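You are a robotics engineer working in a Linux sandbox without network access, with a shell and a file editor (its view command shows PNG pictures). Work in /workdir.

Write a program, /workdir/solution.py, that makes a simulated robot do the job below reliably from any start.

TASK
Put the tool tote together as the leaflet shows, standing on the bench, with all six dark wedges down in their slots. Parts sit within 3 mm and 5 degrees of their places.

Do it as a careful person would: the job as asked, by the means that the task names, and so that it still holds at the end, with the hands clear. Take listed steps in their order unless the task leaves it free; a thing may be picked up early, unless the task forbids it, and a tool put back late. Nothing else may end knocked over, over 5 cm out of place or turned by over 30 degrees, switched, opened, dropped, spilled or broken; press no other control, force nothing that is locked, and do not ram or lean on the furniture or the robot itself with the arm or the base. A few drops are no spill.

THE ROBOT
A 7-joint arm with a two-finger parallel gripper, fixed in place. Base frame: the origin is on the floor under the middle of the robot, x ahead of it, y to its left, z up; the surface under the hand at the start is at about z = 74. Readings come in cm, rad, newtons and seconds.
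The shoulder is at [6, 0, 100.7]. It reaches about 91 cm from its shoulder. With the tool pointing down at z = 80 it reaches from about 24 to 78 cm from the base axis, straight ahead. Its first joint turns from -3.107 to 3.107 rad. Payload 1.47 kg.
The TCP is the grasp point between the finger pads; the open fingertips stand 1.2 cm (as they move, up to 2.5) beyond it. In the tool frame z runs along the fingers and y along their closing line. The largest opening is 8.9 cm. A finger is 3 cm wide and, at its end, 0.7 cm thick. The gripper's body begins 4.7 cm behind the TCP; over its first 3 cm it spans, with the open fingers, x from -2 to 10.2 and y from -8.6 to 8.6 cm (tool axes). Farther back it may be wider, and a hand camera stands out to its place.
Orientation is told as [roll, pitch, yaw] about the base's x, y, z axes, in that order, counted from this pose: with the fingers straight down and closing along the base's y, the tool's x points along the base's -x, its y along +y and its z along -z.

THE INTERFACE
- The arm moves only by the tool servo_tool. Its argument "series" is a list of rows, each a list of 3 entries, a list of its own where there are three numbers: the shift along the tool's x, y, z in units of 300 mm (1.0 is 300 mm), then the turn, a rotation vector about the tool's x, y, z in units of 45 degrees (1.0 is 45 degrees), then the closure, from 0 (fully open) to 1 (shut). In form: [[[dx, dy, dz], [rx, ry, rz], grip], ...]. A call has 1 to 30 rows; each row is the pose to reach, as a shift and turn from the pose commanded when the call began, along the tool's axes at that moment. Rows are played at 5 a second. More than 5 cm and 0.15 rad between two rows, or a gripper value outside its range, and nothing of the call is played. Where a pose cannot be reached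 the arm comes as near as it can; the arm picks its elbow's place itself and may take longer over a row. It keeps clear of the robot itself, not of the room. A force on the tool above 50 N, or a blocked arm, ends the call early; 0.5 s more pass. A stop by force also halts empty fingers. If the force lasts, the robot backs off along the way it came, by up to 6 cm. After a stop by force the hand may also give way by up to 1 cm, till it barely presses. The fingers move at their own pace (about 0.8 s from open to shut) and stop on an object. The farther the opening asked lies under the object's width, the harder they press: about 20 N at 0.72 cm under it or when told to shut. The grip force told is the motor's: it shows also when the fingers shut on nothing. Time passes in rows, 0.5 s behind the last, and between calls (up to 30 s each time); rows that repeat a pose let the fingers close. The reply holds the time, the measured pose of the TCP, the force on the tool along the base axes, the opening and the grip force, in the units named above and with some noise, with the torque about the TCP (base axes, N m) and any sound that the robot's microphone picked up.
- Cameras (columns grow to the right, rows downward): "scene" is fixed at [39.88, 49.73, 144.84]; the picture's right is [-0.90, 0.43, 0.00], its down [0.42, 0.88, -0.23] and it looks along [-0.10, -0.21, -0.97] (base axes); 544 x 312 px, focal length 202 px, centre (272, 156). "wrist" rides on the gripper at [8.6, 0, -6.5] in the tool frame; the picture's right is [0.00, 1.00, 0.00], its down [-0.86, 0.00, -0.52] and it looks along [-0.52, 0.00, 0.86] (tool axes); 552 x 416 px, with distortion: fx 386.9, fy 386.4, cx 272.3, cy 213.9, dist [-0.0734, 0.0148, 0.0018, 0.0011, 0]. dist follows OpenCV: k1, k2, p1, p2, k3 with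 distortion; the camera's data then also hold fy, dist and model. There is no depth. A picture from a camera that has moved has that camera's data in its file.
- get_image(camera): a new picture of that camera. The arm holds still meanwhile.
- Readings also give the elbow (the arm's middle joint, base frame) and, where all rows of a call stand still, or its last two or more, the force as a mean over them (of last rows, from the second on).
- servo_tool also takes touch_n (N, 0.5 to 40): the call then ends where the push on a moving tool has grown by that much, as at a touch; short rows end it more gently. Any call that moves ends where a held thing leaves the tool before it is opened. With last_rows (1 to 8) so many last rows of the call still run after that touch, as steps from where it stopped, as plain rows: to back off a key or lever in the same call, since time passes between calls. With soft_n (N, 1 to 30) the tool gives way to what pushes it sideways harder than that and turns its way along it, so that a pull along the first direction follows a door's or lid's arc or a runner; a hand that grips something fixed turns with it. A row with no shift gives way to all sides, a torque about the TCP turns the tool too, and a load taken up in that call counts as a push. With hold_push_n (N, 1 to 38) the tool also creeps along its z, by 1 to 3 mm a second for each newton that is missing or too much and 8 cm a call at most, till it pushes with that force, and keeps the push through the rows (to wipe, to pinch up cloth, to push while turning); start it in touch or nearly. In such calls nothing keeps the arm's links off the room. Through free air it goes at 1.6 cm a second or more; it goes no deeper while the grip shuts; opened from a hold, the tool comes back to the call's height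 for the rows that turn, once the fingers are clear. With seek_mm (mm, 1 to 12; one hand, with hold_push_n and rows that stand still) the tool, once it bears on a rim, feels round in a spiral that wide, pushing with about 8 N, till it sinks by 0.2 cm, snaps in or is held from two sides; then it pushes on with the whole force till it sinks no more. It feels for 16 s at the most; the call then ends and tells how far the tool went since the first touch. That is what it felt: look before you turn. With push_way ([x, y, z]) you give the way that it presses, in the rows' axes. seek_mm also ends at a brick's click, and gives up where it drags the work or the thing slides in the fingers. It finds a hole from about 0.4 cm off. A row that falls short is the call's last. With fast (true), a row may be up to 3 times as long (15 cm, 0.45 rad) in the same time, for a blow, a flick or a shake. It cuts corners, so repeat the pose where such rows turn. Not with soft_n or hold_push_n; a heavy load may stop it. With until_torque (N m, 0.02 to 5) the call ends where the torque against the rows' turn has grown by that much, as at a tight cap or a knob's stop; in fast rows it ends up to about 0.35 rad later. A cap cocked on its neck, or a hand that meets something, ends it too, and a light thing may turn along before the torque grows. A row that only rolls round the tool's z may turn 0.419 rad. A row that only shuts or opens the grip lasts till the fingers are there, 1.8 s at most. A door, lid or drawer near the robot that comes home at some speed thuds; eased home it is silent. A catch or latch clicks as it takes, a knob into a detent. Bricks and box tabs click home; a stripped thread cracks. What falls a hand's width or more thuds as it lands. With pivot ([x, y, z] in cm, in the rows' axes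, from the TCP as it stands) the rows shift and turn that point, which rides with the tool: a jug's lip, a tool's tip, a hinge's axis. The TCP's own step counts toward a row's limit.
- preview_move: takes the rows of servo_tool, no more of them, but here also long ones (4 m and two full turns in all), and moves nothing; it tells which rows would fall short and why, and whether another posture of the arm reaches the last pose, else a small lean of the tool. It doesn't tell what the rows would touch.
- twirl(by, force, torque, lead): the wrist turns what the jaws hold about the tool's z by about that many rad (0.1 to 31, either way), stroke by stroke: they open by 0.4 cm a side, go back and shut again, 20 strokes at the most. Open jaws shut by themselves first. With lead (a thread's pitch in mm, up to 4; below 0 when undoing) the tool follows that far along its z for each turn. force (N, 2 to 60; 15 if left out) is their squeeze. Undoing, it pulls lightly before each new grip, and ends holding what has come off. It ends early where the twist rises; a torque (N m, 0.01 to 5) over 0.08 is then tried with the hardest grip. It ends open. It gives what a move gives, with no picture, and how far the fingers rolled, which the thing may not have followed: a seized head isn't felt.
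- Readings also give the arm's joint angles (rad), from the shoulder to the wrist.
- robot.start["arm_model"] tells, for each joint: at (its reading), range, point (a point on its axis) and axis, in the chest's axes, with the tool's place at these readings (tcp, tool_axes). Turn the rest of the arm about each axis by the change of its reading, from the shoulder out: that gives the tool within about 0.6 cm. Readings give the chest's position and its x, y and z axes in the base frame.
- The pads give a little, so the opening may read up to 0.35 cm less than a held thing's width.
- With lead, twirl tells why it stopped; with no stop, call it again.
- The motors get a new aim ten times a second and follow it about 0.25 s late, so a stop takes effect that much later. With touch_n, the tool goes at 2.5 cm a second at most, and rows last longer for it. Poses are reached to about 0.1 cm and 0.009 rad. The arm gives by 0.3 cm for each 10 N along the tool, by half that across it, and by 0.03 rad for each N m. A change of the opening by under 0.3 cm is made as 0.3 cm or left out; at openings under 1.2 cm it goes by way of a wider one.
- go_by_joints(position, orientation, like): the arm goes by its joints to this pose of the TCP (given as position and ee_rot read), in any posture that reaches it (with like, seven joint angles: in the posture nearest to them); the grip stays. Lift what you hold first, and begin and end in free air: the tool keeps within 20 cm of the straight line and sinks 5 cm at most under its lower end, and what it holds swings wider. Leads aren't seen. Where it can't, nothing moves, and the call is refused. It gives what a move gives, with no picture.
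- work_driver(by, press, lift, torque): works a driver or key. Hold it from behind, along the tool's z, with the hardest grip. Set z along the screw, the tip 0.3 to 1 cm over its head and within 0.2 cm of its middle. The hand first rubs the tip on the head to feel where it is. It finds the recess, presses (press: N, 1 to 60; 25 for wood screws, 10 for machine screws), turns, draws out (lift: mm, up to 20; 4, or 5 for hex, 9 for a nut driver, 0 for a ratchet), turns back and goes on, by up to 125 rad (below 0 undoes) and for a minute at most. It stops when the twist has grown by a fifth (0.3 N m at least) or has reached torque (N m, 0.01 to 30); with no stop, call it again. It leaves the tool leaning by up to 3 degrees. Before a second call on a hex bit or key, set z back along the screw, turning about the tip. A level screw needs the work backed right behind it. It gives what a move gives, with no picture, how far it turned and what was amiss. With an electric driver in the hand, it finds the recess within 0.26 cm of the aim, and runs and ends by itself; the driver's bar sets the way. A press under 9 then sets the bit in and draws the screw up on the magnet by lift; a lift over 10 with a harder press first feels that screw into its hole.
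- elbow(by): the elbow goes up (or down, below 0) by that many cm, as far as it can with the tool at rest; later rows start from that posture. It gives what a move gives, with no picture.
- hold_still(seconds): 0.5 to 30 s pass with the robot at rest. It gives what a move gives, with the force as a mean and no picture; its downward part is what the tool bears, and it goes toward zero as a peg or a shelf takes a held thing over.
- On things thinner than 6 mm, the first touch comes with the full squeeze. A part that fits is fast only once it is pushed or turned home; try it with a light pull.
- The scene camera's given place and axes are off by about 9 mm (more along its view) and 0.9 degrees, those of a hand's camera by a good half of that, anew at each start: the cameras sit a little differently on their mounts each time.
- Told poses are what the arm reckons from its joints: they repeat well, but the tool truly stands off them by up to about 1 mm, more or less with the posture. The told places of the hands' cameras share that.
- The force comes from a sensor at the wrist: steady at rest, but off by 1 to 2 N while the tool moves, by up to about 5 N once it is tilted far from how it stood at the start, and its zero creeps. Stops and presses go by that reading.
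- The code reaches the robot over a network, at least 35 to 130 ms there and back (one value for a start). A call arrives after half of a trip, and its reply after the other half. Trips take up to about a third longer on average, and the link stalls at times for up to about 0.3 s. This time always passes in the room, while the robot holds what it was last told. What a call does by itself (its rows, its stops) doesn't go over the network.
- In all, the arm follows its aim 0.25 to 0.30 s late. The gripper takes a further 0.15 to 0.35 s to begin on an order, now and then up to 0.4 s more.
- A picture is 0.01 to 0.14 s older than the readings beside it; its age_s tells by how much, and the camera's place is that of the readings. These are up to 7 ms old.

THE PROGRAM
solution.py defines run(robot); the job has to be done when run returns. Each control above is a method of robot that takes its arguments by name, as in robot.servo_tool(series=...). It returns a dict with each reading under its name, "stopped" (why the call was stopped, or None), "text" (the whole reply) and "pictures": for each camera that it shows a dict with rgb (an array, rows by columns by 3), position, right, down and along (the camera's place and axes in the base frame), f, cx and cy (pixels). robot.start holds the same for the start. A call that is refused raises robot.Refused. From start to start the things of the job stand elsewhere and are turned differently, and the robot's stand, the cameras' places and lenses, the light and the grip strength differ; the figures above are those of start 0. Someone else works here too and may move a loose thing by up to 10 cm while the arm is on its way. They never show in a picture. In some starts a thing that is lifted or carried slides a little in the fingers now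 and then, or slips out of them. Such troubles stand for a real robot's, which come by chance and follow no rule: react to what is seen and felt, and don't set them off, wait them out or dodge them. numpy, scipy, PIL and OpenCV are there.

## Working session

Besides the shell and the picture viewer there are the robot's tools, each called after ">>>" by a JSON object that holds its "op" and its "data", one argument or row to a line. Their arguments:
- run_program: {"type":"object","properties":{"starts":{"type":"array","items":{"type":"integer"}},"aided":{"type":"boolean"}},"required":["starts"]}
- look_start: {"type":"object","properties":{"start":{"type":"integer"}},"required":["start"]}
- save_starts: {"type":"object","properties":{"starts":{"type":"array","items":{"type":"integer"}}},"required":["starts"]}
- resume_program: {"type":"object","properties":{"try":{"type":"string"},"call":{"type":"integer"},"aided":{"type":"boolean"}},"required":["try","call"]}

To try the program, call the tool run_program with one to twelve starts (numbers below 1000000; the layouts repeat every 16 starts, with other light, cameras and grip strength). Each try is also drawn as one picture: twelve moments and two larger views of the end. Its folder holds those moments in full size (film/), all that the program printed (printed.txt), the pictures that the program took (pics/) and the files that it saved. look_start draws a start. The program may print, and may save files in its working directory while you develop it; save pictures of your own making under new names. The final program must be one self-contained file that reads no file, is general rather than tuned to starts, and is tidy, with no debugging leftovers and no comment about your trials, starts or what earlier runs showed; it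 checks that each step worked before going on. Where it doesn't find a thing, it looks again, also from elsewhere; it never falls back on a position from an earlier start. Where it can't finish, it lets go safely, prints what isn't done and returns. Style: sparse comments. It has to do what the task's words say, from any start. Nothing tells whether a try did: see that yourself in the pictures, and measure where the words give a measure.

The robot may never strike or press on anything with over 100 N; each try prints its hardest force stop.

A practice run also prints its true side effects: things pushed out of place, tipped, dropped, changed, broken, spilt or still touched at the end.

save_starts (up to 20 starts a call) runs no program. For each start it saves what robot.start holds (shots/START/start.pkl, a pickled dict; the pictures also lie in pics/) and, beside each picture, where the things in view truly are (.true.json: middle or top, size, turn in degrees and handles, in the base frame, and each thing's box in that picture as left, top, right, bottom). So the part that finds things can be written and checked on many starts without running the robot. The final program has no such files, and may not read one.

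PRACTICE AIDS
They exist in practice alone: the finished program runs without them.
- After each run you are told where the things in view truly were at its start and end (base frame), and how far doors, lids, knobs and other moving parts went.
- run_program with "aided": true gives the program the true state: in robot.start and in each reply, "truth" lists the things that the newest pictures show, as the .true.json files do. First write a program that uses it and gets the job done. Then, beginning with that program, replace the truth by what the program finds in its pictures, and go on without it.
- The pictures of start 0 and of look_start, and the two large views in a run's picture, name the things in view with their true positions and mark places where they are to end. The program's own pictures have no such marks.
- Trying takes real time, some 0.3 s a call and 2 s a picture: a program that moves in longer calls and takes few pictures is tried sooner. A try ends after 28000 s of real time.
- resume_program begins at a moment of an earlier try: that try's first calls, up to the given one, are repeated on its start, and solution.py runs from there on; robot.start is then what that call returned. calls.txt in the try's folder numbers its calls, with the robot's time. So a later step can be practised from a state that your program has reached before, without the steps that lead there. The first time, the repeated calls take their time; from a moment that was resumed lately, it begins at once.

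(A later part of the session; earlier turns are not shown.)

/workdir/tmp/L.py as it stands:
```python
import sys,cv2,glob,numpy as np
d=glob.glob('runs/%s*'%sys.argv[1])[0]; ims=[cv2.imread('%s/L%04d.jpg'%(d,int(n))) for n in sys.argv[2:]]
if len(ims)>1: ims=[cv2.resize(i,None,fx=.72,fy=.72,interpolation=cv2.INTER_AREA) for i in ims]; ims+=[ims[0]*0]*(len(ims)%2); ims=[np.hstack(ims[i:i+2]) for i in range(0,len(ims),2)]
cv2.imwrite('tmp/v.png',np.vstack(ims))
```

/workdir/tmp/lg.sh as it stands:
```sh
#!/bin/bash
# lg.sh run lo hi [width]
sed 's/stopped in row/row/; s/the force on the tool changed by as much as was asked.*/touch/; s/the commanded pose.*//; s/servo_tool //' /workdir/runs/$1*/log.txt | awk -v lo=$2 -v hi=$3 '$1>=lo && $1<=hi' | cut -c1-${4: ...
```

>>> {"op": "run_program", "data": {
  "starts": [324,1061,1096,327,328,329,330,331,332,333,334,335]
}}

```text
start 324: the program ran to its end; ended at 1557 s after 848 calls; force stops 0; side effects: none; picture: runs/048_start324/film.png
truly, at the start (base frame, cm): tote bottom middle [43.8, 39.4, 76.0], turned -65.0 degrees; tote end middle [30.3, 53.0, 82.2], turned -47.0 degrees; tote end middle [67.0, 20.7, 82.2], turned 131.0 degrees; grooved side middle [25.3, 57.3, 76.7], turned 58.0 degrees; grooved side middle [74.0, 17.6, 76.7], turned 43.0 degrees; tote divider middle [9.0, 47.8, 76.0], turned 63.0 degrees; tote divider middle [55.0, 10.8, 76.0], turned -137.0 degrees; handle bar middle [28.1, 29.2, 74.8], turned 141.0 degrees; tusk wedge middle [13.1, 32.5, 76.1], turned 177.0 degrees; tusk wedge middle [17.6, 44.2, 76.1], turned 76.0 degrees; tusk wedge middle [30.7, 34.4, 76.1], turned 61.0 degrees; tusk wedge middle [35.6, 29.7, 76.1], turned 93.0 degrees; tusk wedge middle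 [45.8, 19.4, 76.1], turned -152.0 degrees; tusk wedge middle [47.8, 0.9, 76.1], turned -156.0 degrees; key stand middle [29.1, 19.2, 75.4], turned -45.0 degrees
truly, at the end (base frame, cm): tote bottom middle [43.2, 39.9, 76.0], turned -58.0 degrees; tote end middle [37.4, 49.0, 82.2], turned -58.0 degrees; tote end middle [48.9, 30.7, 82.2], turned 122.0 degrees; grooved side middle [47.9, 43.0, 79.3], turned 122.0 degrees; grooved side middle [38.3, 37.0, 79.3], turned -58.0 degrees; tote divider middle [41.3, 42.9, 80.0], turned 32.0 degrees; tote divider middle [44.9, 37.1, 80.0], turned -148.0 degrees; handle bar middle [43.2, 39.9, 88.2], turned 122.0 degrees; tusk wedge middle [36.7, 50.1, 88.9], turned 122.0 degrees; tusk wedge middle [39.0, 51.5, 77.9], turned -58.0 degrees; leaflet middle [61.1, 57.5, 87.3], turned -38.0 degrees; key stand middle [29.1, 19.2, 75.4], turned -45.0 degrees
The tote is assembled.
seated 13 cpu 197

start 1061: the program ran to its end; ended at 1536 s after 817 calls; force stops 0; side effects: none; picture: runs/048_start1061/film.png
truly, at the start (base frame, cm): tote bottom middle [46.0, 29.0, 76.0], turned -45.0 degrees; tote end middle [31.3, 47.1, 82.2], turned -57.0 degrees; tote end middle [62.0, 17.2, 82.2], turned 143.0 degrees; grooved side middle [22.0, 49.2, 76.7], turned 48.0 degrees; grooved side middle [74.8, 16.2, 76.7], turned 44.0 degrees; tote divider middle [17.9, 52.4, 76.0], turned 59.0 degrees; tote divider middle [63.0, -4.2, 76.0], turned 30.0 degrees; handle bar middle [37.3, 18.5, 74.8], turned -47.0 degrees; tusk wedge middle [31.0, 38.0, 76.1], turned 1.0 degrees; tusk wedge middle [45.9, 39.3, 76.1], turned 51.0 degrees; tusk wedge middle [58.4, 34.9, 76.1], turned 145.0 degrees;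 tusk wedge middle [15.4, 37.5, 76.1], turned 146.0 degrees; tusk wedge middle [45.9, 17.2, 76.1], turned 92.0 degrees; tusk wedge middle [54.2, 1.4, 76.1], turned -127.0 degrees; key stand middle [32.7, 15.7, 75.4], turned -45.0 degrees; leaflet middle [63.3, 54.5, 87.3], turned -44.0 degrees
truly, at the end (base frame, cm): tote bottom middle [45.7, 28.7, 76.0], turned -46.0 degrees; tote end middle [38.2, 36.5, 82.2], turned -45.0 degrees; tote end middle [53.1, 20.9, 82.2], turned 133.0 degrees; grooved side middle [41.6, 24.9, 79.3], turned -46.0 degrees; grooved side middle [49.9, 32.5, 79.2], turned 133.0 degrees; tote divider middle [43.4, 31.1, 80.0], turned 43.0 degrees; tote divider middle [48.1, 26.2, 80.0], turned 43.0 degrees; handle bar middle [45.6, 28.8, 88.2], turned -46.0 degrees; tusk wedge middle [35.4, 35.7, 77.9], turned 134.0 degrees; tusk wedge middle [39.2, 39.3, 77.9], turned 135.0 degrees; tusk wedge middle [37.2, 37.6, 88.9], turned 134.0 degrees; tusk wedge middle [53.9, 20.0, 88.9], turned -46.0 degrees; key stand middle [32.7, 15.7, 75.4], turned -45.0 degrees; leaflet middle [63.3, 54.5, 87.3], turned -44.0 degrees
Trying again: things have moved.
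The tote is assembled.
seated 13 cpu 238

start 1096: the program ran to its end; ended at 1653 s after 859 calls; force stops 0; side effects: none; picture: runs/048_start1096/film.png
truly, at the start (base frame, cm): tote bottom middle [51.7, 41.2, 76.0], turned 110.0 degrees; tote end middle [36.0, 53.1, 82.2], turned -47.0 degrees; tote end middle [72.7, 21.8, 82.2], turned 135.0 degrees; grooved side middle [33.9, 59.7, 76.7], turned 50.0 degrees; grooved side middle [72.3, 13.2, 76.7], turned 43.0 degrees; tote divider middle [28.3, 61.6, 76.0], turned -154.0 degrees; tote divider middle [70.6, 0.0, 76.0], turned -88.0 degrees; handle bar middle [46.4, 24.8, 74.8], turned -50.0 degrees; tusk wedge middle [55.1, 9.4, 76.1], turned -169.0 degrees; tusk wedge middle [61.8, 12.3, 76.1], turned -22.0 degrees; tusk wedge middle [30.8, 41.4, 76.1], turned -43.0 degrees; tusk wedge middle [60.4, 19.1, 76.1], turned -146.0 degrees; tusk wedge middle [57.4, 4.0, 76.1], turned -135.0 degrees; tusk wedge middle [74.0, 8.1, 76.1], turned 73.0 degrees; key stand middle [39.7, 22.8, 75.4], turned -45.0 degrees
truly, at the end (base frame, cm): tote bottom middle [51.6, 41.1, 76.0], turned 127.0 degrees; tote end middle [45.0, 49.7, 82.2], turned -53.0 degrees; tote end middle [58.1, 32.5, 82.2], turned 127.0 degrees; grooved side middle [56.1, 44.4, 79.3], turned 127.0 degrees; grooved side middle [47.1, 37.7, 79.3], turned -53.0 degrees; tote divider middle [49.6, 43.7, 80.0], turned -143.0 degrees; tote divider middle [53.6, 38.3, 80.0], turned -143.0 degrees; handle bar middle [51.6, 41.1, 88.2], turned -53.0 degrees; tusk wedge middle [58.9, 31.5, 88.9], turned 127.0 degrees; tusk wedge middle [42.2, 49.2, 77.9], turned -53.0 degrees; tusk wedge middle [46.4, 52.3, 77.9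], turned -53.0 degrees; tusk wedge middle [44.2, 50.8, 88.9], turned 127.0 degrees; leaflet middle [77.5, 49.4, 87.3], turned -40.0 degrees; key stand middle [39.7, 22.8, 75.4], turned -45.0 degrees
Trying again: things have moved.
Trying again: things have moved.
Trying again: the wedge slipped out.
The tote is assembled.
seated 13 cpu 224

start 327: the program ran to its end; ended at 1524 s after 842 calls; force stops 0; side effects: none; picture: runs/048_start327/film.png
truly, at the start (base frame, cm): tote bottom middle [49.3, 42.3, 76.0], turned -49.0 degrees; tote end middle [24.8, 57.6, 82.2], turned -38.0 degrees; tote end middle [70.0, 31.8, 82.2], turned 139.0 degrees; grooved side middle [28.4, 69.8, 76.7], turned 44.0 degrees; grooved side middle [74.2, 26.5, 76.7], turned 57.0 degrees; tote divider middle [35.4, 43.4, 76.0], turned -40.0 degrees; tote divider middle [60.2, 17.7, 76.0], turned -69.0 degrees; handle bar middle [32.9, 31.8, 74.8], turned -46.0 degrees; tusk wedge middle [26.6, 44.2, 76.1], turned -58.0 degrees; tusk wedge middle [19.6, 44.8, 76.1], turned 128.0 degrees; tusk wedge middle [9.8, 57.5, 76.1], turned -118.0 degrees; tusk wedge middle [46.9, 30.6, 76.1], turned 16.0 degrees; tusk wedge middle [40.2, 33.4, 76.1], turned -48.0 degrees; tusk wedge middle [49.8, 15.6, 76.1], turned 12.0 degrees; key stand middle [29.1, 26.3, 75.4], turned -45.0 degrees
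truly, at the end (base frame, cm): tote bottom middle [49.5, 41.9, 76.0], turned -49.0 degrees; tote end middle [42.4, 50.1, 82.2], turned -49.0 degrees; grooved side middle [45.3, 38.2, 79.3], turned -49.0 degrees; grooved side middle [53.7, 45.6, 79.3], turned 131.0 degrees; tote divider middle [47.2, 44.4, 80.0], turned 41.0 degrees; tote divider middle [51.7, 39.3, 80.0], turned -139.0 degrees; handle bar middle [49.5, 41.9, 88.2], turned -49.0 degrees; tusk wedge middle [39.6, 49.4, 77.9], turned -49.0 degrees; tusk wedge middle [43.5, 52.8, 77.9], turned 131.0 degrees; tusk wedge middle [41.6, 51.1, 88.9], turned -49.0 degrees; leaflet middle [60.5, 58.3, 87.3], turned -45.0 degrees; key stand middle [28.9, 25.9, 75.4], turned -43.0 degrees
Trying again: the fingers met something.
Trying again: things have moved.
The tote is assembled.
seated 13 cpu 171

start 328: the program ran to its end; ended at 1538 s after 832 calls; force stops 0; side effects: none; picture: runs/048_start328/film.png
truly, at the start (base frame, cm): tote bottom middle [51.7, 41.2, 76.0], turned 110.0 degrees; tote end middle [36.0, 53.1, 82.2], turned -47.0 degrees; tote end middle [72.7, 21.8, 82.2], turned 135.0 degrees; grooved side middle [33.9, 59.7, 76.7], turned 50.0 degrees; grooved side middle [72.3, 13.2, 76.7], turned 43.0 degrees; tote divider middle [28.3, 61.6, 76.0], turned -154.0 degrees; tote divider middle [70.6, 0.0, 76.0], turned -88.0 degrees; handle bar middle [46.4, 24.8, 74.8], turned -50.0 degrees; tusk wedge middle [55.1, 9.4, 76.1], turned -169.0 degrees; tusk wedge middle [61.8, 12.3, 76.1], turned -22.0 degrees; tusk wedge middle [30.8, 41.4, 76.1], turned -43.0 degrees; tusk wedge middle [60.4, 19.1, 76.1], turned -146.0 degrees; tusk wedge middle [57.4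, 4.0, 76.1], turned -135.0 degrees; tusk wedge middle [74.0, 8.1, 76.1], turned 73.0 degrees; key stand middle [39.7, 22.8, 75.4], turned -45.0 degrees
truly, at the end (base frame, cm): tote bottom middle [51.9, 40.7, 76.0], turned 127.0 degrees; tote end middle [45.5, 49.3, 82.2], turned -53.0 degrees; tote end middle [58.4, 32.0, 82.2], turned 127.0 degrees; grooved side middle [56.4, 44.1, 79.3], turned 127.0 degrees; grooved side middle [47.4, 37.4, 79.3], turned -53.0 degrees; tote divider middle [49.9, 43.4, 80.0], turned -143.0 degrees; tote divider middle [53.9, 38.0, 80.0], turned -143.0 degrees; handle bar middle [51.9, 40.6, 88.2], turned 127.0 degrees; tusk wedge middle [42.6, 48.9, 77.9], turned -53.0 degrees; tusk wedge middle [44.7, 50.3, 88.9], turned 127.0 degrees; leaflet middle [77.5, 49.4, 87.3], turned -40.0 degrees; key stand middle [39.7, 22.8, 75.4], turned -45.0 degrees
Trying again: the side has slid in the fingers.
Trying again: the side slipped out.
Trying again: the handle bar slipped out.
The tote is assembled.
seated 13 cpu 177

start 329: the program ran to its end; ended at 1443 s after 785 calls; force stops 0; side effects: none; picture: runs/048_start329/film.png
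truly, at the start (base frame, cm): tote bottom middle [53.1, -9.2, 76.0], turned 117.0 degrees; tote end middle [51.0, 15.3, 82.2], turned -89.0 degrees; tote end middle [51.0, -30.4, 82.2], turned 108.0 degrees; grooved side middle [38.1, 23.0, 76.7], turned -4.0 degrees; grooved side middle [54.0, -39.4, 76.7], turned -1.0 degrees; tote divider middle [47.5, 9.4, 76.0], turned 14.0 degrees; tote divider middle [50.8, -43.9, 76.0], turned 16.0 degrees; handle bar middle [38.6, -20.0, 74.8], turned -91.0 degrees; tusk wedge middle [32.8, 15.0, 76.1], turned -46.0 degrees; tusk wedge middle [39.1, 9.6, 76.1], turned 137.0 degrees; tusk wedge middle [28.5, -35.9, 76.1], turned 124.0 degrees; tusk wedge middle [34.1, -18.4, 76.1], turned -144.0 degrees; tusk wedge middle [34.3, 10.5, 76.1], turned 82.0 degrees; tusk wedge middle [35.5, -44.8, 76.1], turned -35.0 degrees; key stand middle [29.2, -7.0, 75.4], turned -90.0 degrees
truly, at the end (base frame, cm): tote bottom middle [52.7, -8.7, 76.0], turned 107.0 degrees; tote end middle [49.5, 1.6, 82.2], turned -73.0 degrees; tote end middle [55.9, -19.1, 82.2], turned 107.0 degrees; grooved side middle [47.3, -10.5, 79.3], turned -73.0 degrees; grooved side middle [58.1, -7.2, 79.3], turned 107.0 degrees; tote divider middle [51.8, -5.6, 80.0], turned 17.0 degrees; tote divider middle [53.8, -12.1, 80.0], turned 17.0 degrees; handle bar middle [52.7, -8.8, 88.2], turned 107.0 degrees; tusk wedge middle [49.1, 2.8, 88.9], turned 107.0 degrees; tusk wedge middle [53.8, -21.1, 77.9], turned 107.0 degrees; tusk wedge middle [58.8, -19.5, 77.9], turned 107.0 degrees; tusk wedge middle [56.3, -20.3, 88.9], turned -73.0 degrees; leaflet middle [77.9, -10.4, 87.3], turned -91.0 degrees; key stand middle [29.2, -7.0, 75.4], turned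 -90.0 degrees
The tote is assembled.
seated 13 cpu 193

start 330: the program ran to its end; ended at 1562 s after 849 calls; force stops 0; side effects: none; picture: runs/048_start330/film.png
truly, at the start (base frame, cm): tote bottom middle [39.9, 39.6, 76.0], turned -37.0 degrees; tote end middle [27.4, 57.5, 82.2], turned -15.0 degrees; tote end middle [59.8, 31.9, 82.2], turned 143.0 degrees; grooved side middle [28.2, 71.8, 76.7], turned 33.0 degrees; grooved side middle [57.4, 16.5, 76.7], turned 34.0 degrees; tote divider middle [13.6, 60.6, 76.0], turned -28.0 degrees; tote divider middle [83.4, 26.7, 76.0], turned 77.0 degrees; handle bar middle [29.5, 35.5, 74.8], turned -45.0 degrees; tusk wedge middle [37.9, 61.5, 76.1], turned 36.0 degrees; tusk wedge middle [9.5, 50.1, 76.1], turned 171.0 degrees; tusk wedge middle [41.0, 11.7, 76.1], turned 127.0 degrees; tusk wedge middle [54.3, 42.1, 76.1], turned -14.0 degrees; tusk wedge middle [38.7, 15.5, 76.1], turned -136.0 degrees; tusk wedge middle [9.1, 44.3, 76.1], turned 109.0 degrees; key stand middle [25.6, 29.9, 75.4], turned -45.0 degrees
truly, at the end (base frame, cm): tote bottom middle [39.5, 39.4, 76.0], turned -35.0 degrees; tote end middle [30.7, 45.5, 82.2], turned -34.0 degrees; tote end middle [48.4, 33.2, 82.2], turned 145.0 degrees; grooved side middle [42.6, 44.1, 79.2], turned 145.0 degrees; grooved side middle [36.3, 34.8, 79.3], turned -35.0 degrees; tote divider middle [36.7, 41.4, 80.0], turned 56.0 degrees; tote divider middle [42.3, 37.5, 80.0], turned -124.0 degrees; handle bar middle [39.5, 39.4, 88.2], turned 145.0 degrees; tusk wedge middle [29.5, 46.3, 88.9], turned 146.0 degrees; key stand middle [25.6, 29.9, 75.4], turned -45.0 degrees; leaflet middle [59.7, 62.0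, 87.3], turned -40.0 degrees
The tote is assembled.
seated 13 cpu 162

start 331: the program ran to its end; ended at 1627 s after 924 calls; force stops 0; side effects: none; picture: runs/048_start331/film.png
truly, at the start (base frame, cm): tote bottom middle [41.5, 33.1, 76.0], turned -48.0 degrees; tote end middle [32.5, 58.5, 82.2], turned -51.0 degrees; tote end middle [58.9, 22.2, 82.2], turned 121.0 degrees; grooved side middle [27.2, 61.8, 76.7], turned 44.0 degrees; grooved side middle [66.1, 15.3, 76.7], turned 56.0 degrees; tote divider middle [16.8, 41.3, 76.0], turned 2.0 degrees; tote divider middle [79.0, 8.4, 76.0], turned 115.0 degrees; handle bar middle [34.3, 24.9, 74.8], turned -43.0 degrees; tusk wedge middle [45.9, 49.2, 76.1], turned 161.0 degrees; tusk wedge middle [47.8, 12.0, 76.1], turned 39.0 degrees; tusk wedge middle [42.2, 45.1, 76.1], turned -154.0 degrees; tusk wedge middle [50.9, 7.7, 76.1], turned -90.0 degrees; key stand middle [29.1, 19.2, 75.4], turned -45.0 degrees
truly, at the end (base frame, cm): tote bottom middle [41.1, 33.0, 76.0], turned -48.0 degrees; tote end middle [33.9, 41.0, 82.2], turned -47.0 degrees; tote end middle [48.4, 25.0, 82.2], turned 131.0 degrees; grooved side middle [37.0, 29.2, 79.3], turned -48.0 degrees; grooved side middle [45.4, 36.7, 79.2], turned 132.0 degrees; tote divider middle [39.0, 35.5, 80.0], turned 41.0 degrees; tote divider middle [43.5, 30.5, 80.0], turned -139.0 degrees; handle bar middle [41.1, 33.0, 88.2], turned -48.0 degrees; tusk wedge middle [33.0, 42.0, 88.9], turned 133.0 degrees; key stand middle [29.1, 19.2, 75.4], turned -45.0 degrees; leaflet middle [60.9, 58.4, 87.3], turned -46.0 degrees
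Trying again: the divider does not enter.
The tote is assembled.
seated 13 cpu 169

start 332: the program ran to its end; ended at 1678 s after 850 calls; force stops 0; side effects: none; picture: runs/048_start332/film.png
truly, at the start (base frame, cm): tote bottom middle [44.9, 37.1, 76.0], turned 123.0 degrees; tote end middle [25.6, 51.9, 82.2], turned -51.0 degrees; tote end middle [55.5, 13.3, 82.2], turned 125.0 degrees; grooved side middle [21.8, 54.9, 76.7], turned 45.0 degrees; grooved side middle [64.1, 10.9, 76.7], turned 43.0 degrees; tote divider middle [21.8, 64.0, 76.0], turned -135.0 degrees; tote divider middle [74.2, 2.4, 76.0], turned 180.0 degrees; handle bar middle [34.0, 30.9, 74.8], turned -52.0 degrees; tusk wedge middle [44.4, 15.3, 76.1], turned 126.0 degrees; tusk wedge middle [45.0, 1.4, 76.1], turned 143.0 degrees; tusk wedge middle [66.3, 19.5, 76.1], turned -77.0 degrees; tusk wedge middle [51.0, 0.6, 76.1], turned -144.0 degrees; key stand middle [29.1, 19.2, 75.4], turned -45.0 degrees
truly, at the end (base frame, cm): tote bottom middle [45.0, 36.8, 76.0], turned 124.0 degrees; tote end middle [39.0, 45.8, 82.2], turned -56.0 degrees; tote end middle [51.0, 27.8, 82.2], turned 124.0 degrees; grooved side middle [49.6, 40.1, 79.3], turned 124.0 degrees; grooved side middle [40.3, 33.8, 79.3], turned -56.0 degrees; tote divider middle [43.0, 39.8, 80.0], turned -146.0 degrees; tote divider middle [46.8, 34.1, 80.0], turned -146.0 degrees; handle bar middle [45.0, 36.8, 88.2], turned -56.0 degrees; tusk wedge middle [38.3, 46.9, 88.9], turned 124.0 degrees; leaflet middle [55.6, 58.5, 87.3], turned -37.0 degrees; key stand middle [29.1, 19.2, 75.4], turned -45.0 degrees
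Trying again: the fingers met something.
Trying again: no divider can be brought to its place.
Trying again: no divider can be brought to its place.
Trying again: no divider can be brought to its place.
Trying again: no divider can be brought to its place.
Trying again: no divider can be brought to its place.
Trying again: no divider can be brought to its place.
Trying again: no divider can be brought to its place.
Trying again: no divider can be brought to its place.
Trying again: no divider can be brought to its place.
Trying again: no divider can be brought to its place.
Trying again: no divider can be brought to its place.
Trying again: no divider can be brought to its place.
Trying again: no divider can be brought to its place.
Trying again: no divider can be brought to its place.
seated 11 cpu 333

start 333: the program ran to its end; ended at 1521 s after 801 calls; force stops 0; side effects: none; picture: runs/048_start333/film.png
truly, at the start (base frame, cm): tote bottom middle [47.1, 32.6, 76.0], turned 134.0 degrees; tote end middle [32.1, 47.3, 82.2], turned -56.0 degrees; tote end middle [62.6, 21.7, 82.2], turned 123.0 degrees; grooved side middle [21.8, 59.8, 76.7], turned 64.0 degrees; grooved side middle [70.0, 18.3, 76.7], turned 42.0 degrees; tote divider middle [15.8, 40.7, 76.0], turned 134.0 degrees; tote divider middle [79.4, 11.5, 76.0], turned -8.0 degrees; handle bar middle [34.1, 24.2, 74.8], turned -45.0 degrees; tusk wedge middle [12.8, 37.0, 76.1], turned 73.0 degrees; tusk wedge middle [47.5, 10.7, 76.1], turned -26.0 degrees; tusk wedge middle [56.4, 11.4, 76.1], turned -75.0 degrees; tusk wedge middle [57.0, 35.0, 76.1], turned -83.0 degrees; tusk wedge middle [41.3, 26.5, 76.1], turned 30.0 degrees; tusk wedge middle [30.6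, 35.5, 76.1], turned 113.0 degrees; key stand middle [29.1, 19.2, 75.4], turned -45.0 degrees; leaflet middle [57.5, 55.9, 87.3], turned -48.0 degrees
truly, at the end (base frame, cm): tote bottom middle [45.6, 33.6, 76.0], turned 134.0 degrees; tote end middle [38.2, 41.4, 82.2], turned -46.0 degrees; tote end middle [53.1, 25.7, 82.2], turned 133.0 degrees; grooved side middle [41.5, 29.8, 79.3], turned -46.0 degrees; grooved side middle [49.6, 37.6, 79.3], turned 134.0 degrees; tote divider middle [43.2, 36.2, 80.0], turned 44.0 degrees; tote divider middle [47.9, 31.3, 80.0], turned -136.0 degrees; handle bar middle [45.6, 33.6, 88.2], turned 133.0 degrees; tusk wedge middle [37.3, 42.4, 88.9], turned 134.0 degrees; tusk wedge middle [53.9, 24.8, 88.9], turned -47.0 degrees; tusk wedge middle [39.2, 44.2, 77.9], turned -46.0 degrees; leaflet middle [57.5, 55.9, 87.3], turned -48.0 degrees; key stand middle [29.1, 19.2, 75.4], turned -45.0 degrees
The tote is assembled.
seated 13 cpu 186

start 334: the program ran to its end; ended at 1726 s after 883 calls; force stops 0; side effects: none; picture: runs/048_start334/film.png
truly, at the start (base frame, cm): tote bottom middle [46.8, 26.7, 76.0], turned 136.0 degrees; tote end middle [38.6, 53.4, 82.2], turned -39.0 degrees; tote end middle [61.6, 11.8, 82.2], turned 126.0 degrees; grooved side middle [30.0, 54.0, 76.7], turned 51.0 degrees; grooved side middle [68.1, 7.3, 76.7], turned 30.0 degrees; tote divider middle [14.8, 42.5, 76.0], turned 100.0 degrees; tote divider middle [51.7, 6.8, 76.0], turned 137.0 degrees; handle bar middle [56.3, 34.6, 74.8], turned 133.0 degrees; tusk wedge middle [44.1, 9.3, 76.1], turned 178.0 degrees; tusk wedge middle [29.3, 39.6, 76.1], turned -73.0 degrees; tusk wedge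 middle [33.6, 25.7, 76.1], turned -41.0 degrees; tusk wedge middle [17.8, 27.2, 76.1], turned -49.0 degrees; tusk wedge middle [36.3, 19.3, 76.1], turned 169.0 degrees; tusk wedge middle [43.8, 16.8, 76.1], turned 41.0 degrees; key stand middle [32.7, 15.7, 75.4], turned -45.0 degrees
truly, at the end (base frame, cm): tote bottom middle [46.5, 26.9, 76.0], turned 136.0 degrees; tote end middle [38.7, 34.4, 82.2], turned -44.0 degrees; tote end middle [54.3, 19.3, 82.2], turned 136.0 degrees; grooved side middle [50.5, 30.8, 79.3], turned 136.0 degrees; grooved side middle [42.7, 22.7, 79.3], turned -44.0 degrees; tote divider middle [44.2, 29.2, 80.0], turned 46.0 degrees; tote divider middle [49.1, 24.4, 80.0], turned -134.0 degrees; handle bar middle [46.5, 26.8, 88.2], turned -44.0 degrees; tusk wedge middle [39.6, 37.1, 77.9], turned -44.0 degrees; tusk wedge middle [37.8, 35.2, 88.9], turned -44.0 degrees; leaflet middle [69.9, 41.1, 87.3], turned -46.0 degrees; key stand middle [32.7, 15.7, 75.4], turned -45.0 degrees
Trying again: the handle bar slipped out.
Trying again: the end slipped out.
Trying again: the side slipped out.
Trying again: the fingers met something.
Trying again: the fingers met something.
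The tote is assembled.
seated 13 cpu 264

start 335: the program ran to its end; ended at 2091 s after 1028 calls; force stops 0; side effects: none; picture: runs/048_start335/film.png
truly, at the start (base frame, cm): tote bottom middle [46.8, 37.9, 76.0], turned -43.0 degrees; tote end middle [32.9, 63.8, 82.2], turned -41.0 degrees; tote end middle [57.7, 23.8, 82.2], turned 136.0 degrees; grooved side middle [21.6, 59.4, 76.7], turned 46.0 degrees; grooved side middle [56.6, 12.3, 76.7], turned 59.0 degrees; tote divider middle [34.7, 78.3, 76.0], turned 177.0 degrees; tote divider middle [80.2, 24.8, 76.0], turned 65.0 degrees; handle bar middle [33.3, 33.8, 74.8], turned -47.0 degrees; tusk wedge middle [12.5, 36.4, 76.1], turned 162.0 degrees; tusk wedge middle [9.6, 52.5, 76.1], turned 51.0 degrees; tusk wedge middle [24.5, 56.5, 76.1], turned 16.0 degrees; tusk wedge middle [37.8, 54.0, 76.1], turned 3.0 degrees; tusk wedge middle [16.7, 44.3, 76.1], turned -128.0 degrees; tusk wedge middle [69.1, 8.9, 76.1], turned -97.0 degrees; key stand middle [29.1, 26.3, 75.4], turned -45.0 degrees; leaflet middle [65.2, 53.3, 87.3], turned -47.0 degrees
truly, at the end (base frame, cm): tote bottom middle [49.8, 37.8, 76.0], turned -53.0 degrees; tote end middle [43.3, 46.3, 82.2], turned -53.0 degrees; grooved side middle [54.4, 41.1, 79.3], turned 127.0 degrees; grooved side middle [45.5, 34.2, 79.3], turned -53.0 degrees; tote divider middle [47.8, 40.3, 80.0], turned -143.0 degrees; tote divider middle [51.9, 34.9, 80.0], turned 37.0 degrees; handle bar middle [49.3, 38.5, 88.2], turned -53.0 degrees; tusk wedge middle [30.4, 38.2, 76.1], turned 136.0 degrees; leaflet middle [65.2, 53.3, 87.3], turned -47.0 degrees; key stand middle [29.1, 26.3, 75.4], turned -45.0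 degrees
Trying again: the wedge slipped out.
Trying again: the side sticks.
Trying again: the wedge slipped out.
Trying again: the tote has moved.
Trying again: a wedge is out of reach.
Trying again: a wedge is out of reach.
Trying again: a wedge is out of reach.
Trying again: a wedge is out of reach.
Trying again: a wedge is out of reach.
Trying again: a wedge is out of reach.
Trying again: the handle bar is in the way.
Trying again: a wedge is out of reach.
Trying again: a wedge is out of reach.
Trying again: a wedge is out of reach.
Trying again: the handle bar is in the way.
seated 9 cpu 266
```

```bash
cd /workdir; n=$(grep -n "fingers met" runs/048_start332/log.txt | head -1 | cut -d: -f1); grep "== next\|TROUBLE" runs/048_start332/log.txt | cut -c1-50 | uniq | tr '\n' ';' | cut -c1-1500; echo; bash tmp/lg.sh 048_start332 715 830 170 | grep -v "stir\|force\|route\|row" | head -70
```

```text
  37 == next end done 0 clock 128.7 cpu 100;  43 TROUBLE the fingers met something;  43 == next end done 0 clock 174.4 cpu 109; 111 == next end done 1 clock 303.8 cpu 128; 134 == next end done 1 clock 345.9 cpu 133; 208 == next wedge done 2 clock 457.9 cpu 144; 240 == next wedge done 3 clock 511.9 cpu 151; 271 == next wedge done 4 clock 568.3 cpu 158; 305 == next wedge done 5 clock 631.5 cpu 160; 339 == next side done 6 clock 689.6 cpu 163; 404 == next side done 7 clock 799.3 cpu 168; 469 == next divider done 8 clock 912.0 cpu 181; 524 == next divider done 9 clock 1006.0 cpu 188; 573 == next handle bar done 10 clock 1089.7 cpu 1; 616 == next handle bar done 10 clock 1170.1 cpu 2; 646 == next handle bar done 10 clock 1222.9 cpu 2; 686 == next handle bar done 10 clock 1291.6 cpu 2; 698 == next wedge done 11 clock 1324.5 cpu 237; 736 == next wedge done 12 clock 1385.9 cpu 240;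 788 == next divider done 11 clock 1487.0 cpu 269; 788 TROUBLE no divider can be brought to its plac; 788 == next divider done 11 clock 1487.0 cpu 269; 788 TROUBLE no divider can be brought to its plac; 788 == next divider done 11 clock 1487.0 cpu 269; 788 TROUBLE no divider can be brought to its plac; 788 == next divider done 11 clock 1487.0 cpu 269; 788 TROUBLE no divider can be brought to its plac; 802 == next divider done 11 clock 1537.7 cpu 285; 802 TROUBLE no divider can be brought to its plac; 802 == next divider done 11 clock 1537.7 cpu 285; 802 TROUBLE no divider can be brought to its plac; 802 == 

 721   creep True steps 7 of 0.7 F [-0.4, -0.4, -0.3, -0.3, -0.4, -0.1, -0.2, -0.2]
 722 look held 0.88/90 d[0.03, -0.01, 0.0] r[-0.001, 0.003, 0.0] left 1.74 miss [[-0.5, -0.0, 0.0]] rot [0.001, 0.008, 0.001] tote 0.79/453 [44.94, 36.95, 73.95] [-0.0, -
 733   creep False steps 9 of 1.3 F [-0.2, -0.0, -0.2, -0.3, -0.2, -0.2, -0.2, -0.0, 0.5, 2.1]
 736 look  tote 0.83/336 [44.93, 36.96, 73.93] [-0.0, 0.0] 
 736 check True False [-0.01, 0.01, -0.01] [0.0, -0.0, -0.0]
 736 == next wedge done 12 clock 1385.9 cpu 240
 736 take wedge [23.9, 17.6, 76.0] G [1.2, 0.0, 4.35] tilt 0.0 w 2.4 goal 0.7
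 740 look  tote 0.00/0 [44.93, 36.96, 73.94] [0.0, 0.0] 
 743 look held 0.74/139 d[0.05, -0.02, -0.03] r[0.001, -0.005, -0.0] tote 0.00/0 [44.93, 36.96, 73.94] [-0.0, -0.0] 
 743   opening 2.4
 748 look held 0.71/139 d[0.05, -0.02, -0.04] r[0.0, -0.005, -0.0] left 4.58 miss [[21.6, -2.1, 0.0]] rot [0.003, 0.002, 0.042] tote 0.71/340 [44.9, 37.0, 73.91] [-0.001,
 750 look held 0.72/139 d[0.05, -0.02, -0.03] r[-0.0, -0.005, 0.0] left 4.11 miss [[16.3, -0.1, 0.0]] rot [0.002, 0.002, 0.004] tote 0.68/380 [44.9, 36.99, 73.92] [-0.0, 
 750 align 2.2 0
 752 look held 0.87/114 d[0.11, -0.02, -0.04] r[0.001, -0.005, -0.001] left 2.41 miss [[-0.4, -0.1, 0.0]] rot [-0.004, 0.002, 0.0] tote 0.67/452 [44.93, 36.98, 73.93] [-0
 759   creep True steps 6 of 0.61 F [-0.7, -0.4, -0.5, -0.4, -0.5, -0.6, -0.5]
 760 look held 0.87/95 d[0.11, -0.02, -0.04] r[0.0, -0.005, -0.001] left 1.79 miss [[-0.5, 0.1, 0.0]] rot [-0.003, 0.002, 0.0] tote 0.65/473 [44.91, 36.96, 73.93] [-0.0, 
 771   creep False steps 9 of 1.3 F [-0.3, -0.0, -0.2, -0.2, -0.1, 0.0, -0.3, -0.1, 1.4, 2.3]
 774 look  tote 0.71/367 [44.94, 36.99, 73.9] [-0.0, -0.0] 
 774 check True False [0.02, 0.04, 0.01] [0.0, -0.0, 0.0]
 774 inspect
 788 check True False [-0.01, -0.01, -0.0] [0.0, -0.0, 0.003]
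 788 check False False [0.01, -0.13, 0.52] [-0.0, -0.0, 0.006]
 788 check False False [-0.0, 0.14, 0.42] [-0.0, -0.0, 0.007]
 788 check True False [0.01, 0.04, -0.0] [-0.0, 0.0, -0.0]
 788   inspected 12
 788 == next divider done 11 clock 1487.0 cpu 269
 788 TROUBLE no divider can be brought to its place
 788 == next divider done 11 clock 1487.0 cpu 269
 788 TROUBLE no divider can be brought to its place
 788 == next divider done 11 clock 1487.0 cpu 269
 788 TROUBLE no divider can be brought to its place
 788 == next divider done 11 clock 1487.0 cpu 269
 788 TROUBLE no divider can be brought to its place
 788 inspect
 802 check True False [-0.01, -0.02, -0.0] [0.0, -0.0, 0.001]
 802   inspected 12
 802 == next divider done 11 clock 1537.7 cpu 285
 802 TROUBLE no divider can be brought to its place
 802 == next divider done 11 clock 1537.7 cpu 285
 802 TROUBLE no divider can be brought to its place
 802 == next divider done 11 clock 1537.7 cpu 285
 802 TROUBLE no divider can be brought to its place
 802 inspect
 818 check True False [-0.0, -0.03, -0.0] [-0.0, 0.0, 0.001]
 818   inspected 12
 818 == next divider done 11 clock 1584.5 cpu 301
 818 TROUBLE no divider can be brought to its place
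 818 == next divider done 11 clock 1584.5 cpu 301
 818 TROUBLE no divider can be brought to its place
 818 == next divider done 11 clock 1584.5 cpu 301
 818 TROUBLE no divider can be brought to its place
 818 inspect
```

```bash
cd /workdir; grep "== next\|TROUBLE" runs/048_start335/log.txt | cut -c1-50 | uniq | tr '\n' ';' | cut -c1-1800
```

```text
  30 == next end done 0 clock 84.3 cpu 28;  54 == next end done 0 clock 148.5 cpu 38;  76 == next end done 0 clock 190.6 cpu 43; 119 == next end done 1 clock 264.6 cpu 55; 162 == next wedge done 2 clock 334.8 cpu 62; 172 TROUBLE the wedge slipped out; 172 == next wedge done 2 clock 358.8 cpu 63; 215 == next wedge done 3 clock 453.1 cpu 71; 246 == next wedge done 4 clock 503.3 cpu 75; 277 == next wedge done 5 clock 564.1 cpu 80; 309 == next side done 6 clock 625.7 cpu 83; 364 TROUBLE the side sticks; 379 == next side done 6 clock 758.3 cpu 93; 436 == next side done 7 clock 851.0 cpu 100; 491 == next divider done 8 clock 949.7 cpu 104; 514 == next divider done 8 clock 996.4 cpu 108; 589 == next divider done 9 clock 1110.6 cpu 116; 610 == next divider done 9 clock 1154.8 cpu 118; 661 == next handle bar done 10 clock 1238.8 cpu 1; 702 == next handle bar done 10 clock 1317.8 cpu 1; 732 == next handle bar done 10 clock 1372.2 cpu 1; 770 == next handle bar done 10 clock 1436.2 cpu 1; 781 == next wedge done 11 clock 1471.0 cpu 162; 820 == next wedge done 12 clock 1534.4 cpu 166; 832 TROUBLE the wedge slipped out; 832 == next wedge done 12 clock 1569.6 cpu 170; 882 == next wedge done 12 clock 1675.3 cpu 183; 895 TROUBLE the tote has moved; 913 == next wedge done 12 clock 1747.5 cpu 188; 955 TROUBLE a wedge is out of reach; 955 == next wedge done 10 clock 1915.9 cpu 257; 955 TROUBLE a wedge is out of reach; 973 == next wedge done 9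 clock 1970.9 cpu 259; 973 TROUBLE a wedge is out of reach; 973 == next wedge done 9 clock 1970.9 cpu 259; 996 == next wedge done 9 clock 2018.7 cpu 262; 996 TROUBLE a wedge is out of reach; 996 == next wedge done 9 clock 2018.7 cpu 263; 996 TROUBLE a wedge is out of reach;1012 == next wedge done 9 clock 2057.7 cpu 264;1012 TROUBLE a wedge is out of rea
```

```bash
cd /workdir; bash tmp/lg.sh 048_start335 868 1000 185 | grep -v "stir\|force\|route" | head -70; python3 tmp/L.py 048_start335 $(ls runs/048_start335/L*.jpg | sed 's/.*L//; s/.jpg//' | awk '$1>=889 && $1<=925' | head -8)
```

```text
 879   creep True steps 25 of 2.5 F [-0.2, -0.3, -0.3, -0.3, -0.4, -0.4, -0.4, -0.4, -0.4, -0.4, -0.3, -0.3, -0.4, -0.3, -0.2, -0.2, -0.2, -0.2, -0.3, -0.3, -0.3, -0.2, -0.3, -0.3, -0.3
 882 look  tote 0.00/0 [46.49, 37.77, 73.97] [0.0, 0.0] 
 882 == next wedge done 12 clock 1675.3 cpu 183
 882 take wedge [8.1, 49.3, 76.1] G [1.2, 0.0, 4.35] tilt 0.0 w 2.4 goal 0.7
 886 look  tote 0.00/0 [46.49, 37.77, 73.97] [0.0, 0.0] 
 889 look held 0.76/133 d[-0.02, 0.02, 0.05] r[0.002, 0.001, -0.001] tote 0.00/0 [46.49, 37.77, 73.97] [0.0, -0.0] 
 889   opening 2.42
 895 look held 0.75/138 d[-0.07, 0.01, 0.04] r[0.002, 0.001, 0.0] left 4.50 miss [[-20.8, 4.3, 0.0]] rot [-0.006, -0.006, -0.016] tote 0.10/348 [46.49, 37.77, 73.97] [-0.0, 0.0] ['botto
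 895 TROUBLE the tote has moved
 896 look held 0.77/138 d[-0.06, 0.01, 0.05] r[0.002, 0.001, 0.0] left 4.48 miss [[-20.8, 4.6, 0.0]] rot [-0.006, -0.006, -0.016] tote 0.10/350 [46.49, 37.77, 73.97] [-0.0, -0.0] ['bott
 898 look held 0.78/138 d[-0.03, 0.02, 0.05] r[0.003, 0.0, -0.0] left 16.41 miss [[-21.4, 5.1, 0.0]] rot [-0.005, -0.005, -0.015] tote 0.17/227 [46.49, 37.77, 73.97] [-0.0, -0.0] ['bott
 898 from above False [46.49, 37.77, 73.97]
 898 set_down
 902 look held 0.84/131 d[-0.06, 0.01, 0.05] r[0.002, 0.001, 0.0] left -10.45 miss [[-102.7, 18.3, 0.0]] rot [-0.006, -0.005, 0.465] tote 0.00/0 [46.49, 37.77, 73.97] [0.0, 0.0] ['botto
 910   creep False steps 6 of 2.5 F [0.6, 0.6, 0.6, 0.6, 0.5, 1.1, 3.0]
 913 look  tote 0.08/32 [46.49, 37.77, 73.97] [0.0, 0.0] ['bottom']
 913 == next wedge done 12 clock 1747.5 cpu 188
 913 find bottom [46.5, 37.8, 76.0]
 924   cand [(0.61, 2036, [49.8, 37.7, 76.0], [-0.0, 0.0, 1.0]), (0.15, 1476, [53.9, 32.5, 76.0], [-0.0, -0.0, 1.0]), (0.1, 1629, [53.4, 40.6, 76.0], [0.0, 0.0, 1.0])] cpu 192
 926   cand [(0.64, 2665, [49.8, 37.7, 75.9], [-0.0, 0.0, 1.0]), (0.09, 2159, [53.5, 40.7, 76.0], [0.0, -0.0, 1.0]), (0.09, 1813, [54.2, 30.8, 76.0], [0.0, 0.0, 1.0])] cpu 196
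 930   cand [(0.63, 3284, [49.9, 37.7, 75.9], [0.0, 0.0, 1.0]), (0.12, 2562, [54.4, 31.7, 76.0], [-0.0, -0.0, 1.0]), (0.07, 2530, [55.9, 39.3, 76.0], [0.0, -0.0, 1.0])] cpu 201
 933   cand [(0.65, 3979, [49.9, 37.7, 75.9], [0.0, 0.0, 1.0]), (0.1, 2966, [56.5, 30.6, 76.0], [0.0, 0.0, 1.0]), (0.07, 3425, [51.1, 33.6, 76.0], [0.0, 0.0, 1.0])] cpu 208
 933   found [49.9, 37.7, 75.9] up [0.0, 0.0, 1.0]
 933   lengthwise 1.08 0.78 0.84
 933   lengthwise 1.13 0.52 0.55
 933   lengthwise -1.73 0.45 0.47
 933   lengthwise 1.25 0.79 0.84
 933 check False False [1.05, -0.0, 0.0] [-0.0, -0.0, 0.001]
 933 check True False [-0.0, -0.0, 0.0] [0.0, 0.0, -0.0]
 933 check False True [0.0, -0.0, -0.01] [0.0, 0.0, -0.0]
 933 find wedge [40.4, 45.7, 77.8]
 945   cand [(0.76, 33, [40.4, 45.8, 77.8], [0.0, 0.0, 1.0]), (0.76, 33, [40.4, 45.8, 77.8], [0.0, 0.0, 1.0]), (0.7, 38, [39.7, 46.0, 78.9], [-0.0, 0.0, 1.0])] cpu 243
 948   cand [(0.83, 50, [40.3, 45.8, 77.8], [0.0, 0.0, 1.0]), (0.83, 50, [40.3, 45.8, 77.8], [0.0, 0.0, 1.0]), (0.81, 50, [40.3, 45.8, 77.9], [-0.0, 0.0, 1.0])] cpu 244
 952   cand [(0.75, 93, [40.4, 45.7, 77.8], [-0.0, 0.0, 1.0]), (0.74, 93, [40.4, 45.7, 77.8], [-0.0, 0.0, 1.0]), (0.73, 93, [40.3, 45.7, 77.9], [-0.0, 0.0, 1.0])] cpu 245
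 955   cand [(0.75, 141, [40.2, 45.7, 77.9], [-0.0, 0.1, 1.0]), (0.75, 136, [40.3, 45.7, 77.9], [-0.0, 0.0, 1.0]), (0.75, 128, [40.4, 45.7, 77.8], [-0.0, 0.0, 1.0])] cpu 247
 955   found [40.2, 45.7, 77.9] up [-0.03, 0.08, 1.0]
 955 check True False [-0.0, -0.0, 0.0] [-0.0, -0.0, 0.0]
 955 press
 955 TROUBLE a wedge is out of reach
 955 == next wedge done 10 clock 1915.9 cpu 257
 955 press
 955 TROUBLE a wedge is out of reach
 955 inspect
 973 check False False [0.79, -0.13, -0.03] [-0.029, 0.041, -0.023]
 973   inspected 10
 973 == next wedge done 9 clock 1970.9 cpu 259
 973 press
 973 TROUBLE a wedge is out of reach
 973 == next wedge done 9 clock 1970.9 cpu 259
 973 take wedge [41.9, 48.0, 88.8] G [0.6, 0.0, 4.75] tilt 0.05 w 2.4 goal [30.5, 38.0, 74.0]
 977 look  tote 0.73/311 [49.77, 37.79, 74.01]  
 980 look held 0.72/27 d[-0.02, -0.0, -0.05] r[0.0, 0.0, -0.0] tote 0.79/241 [49.81, 37.81, 74.0]  
 980   opening 2.42
 980 set_down
 985 look held 0.84/77 d[0.01, -0.01, -0.04] r[0.001, 0.001, -0.0] tote 0.06/41 [49.81, 37.81, 73.97]  
 993   creep False steps 6 of 2.5 F [0.6, 0.6, 0.7, 0.6, 0.6, 0.5, 1.5]
 996 look  tote 0.51/63 [49.72, 37.74, 73.96]  
 996 == next wedge done 9 clock 2018.7 cpu 262
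 996 press
 996 TROUBLE a wedge is out of reach
 996 == next wedge done 9 clock 2018.7 cpu 263
 996 press
 996 TROUBLE a wedge is out of reach
 996 inspect
```

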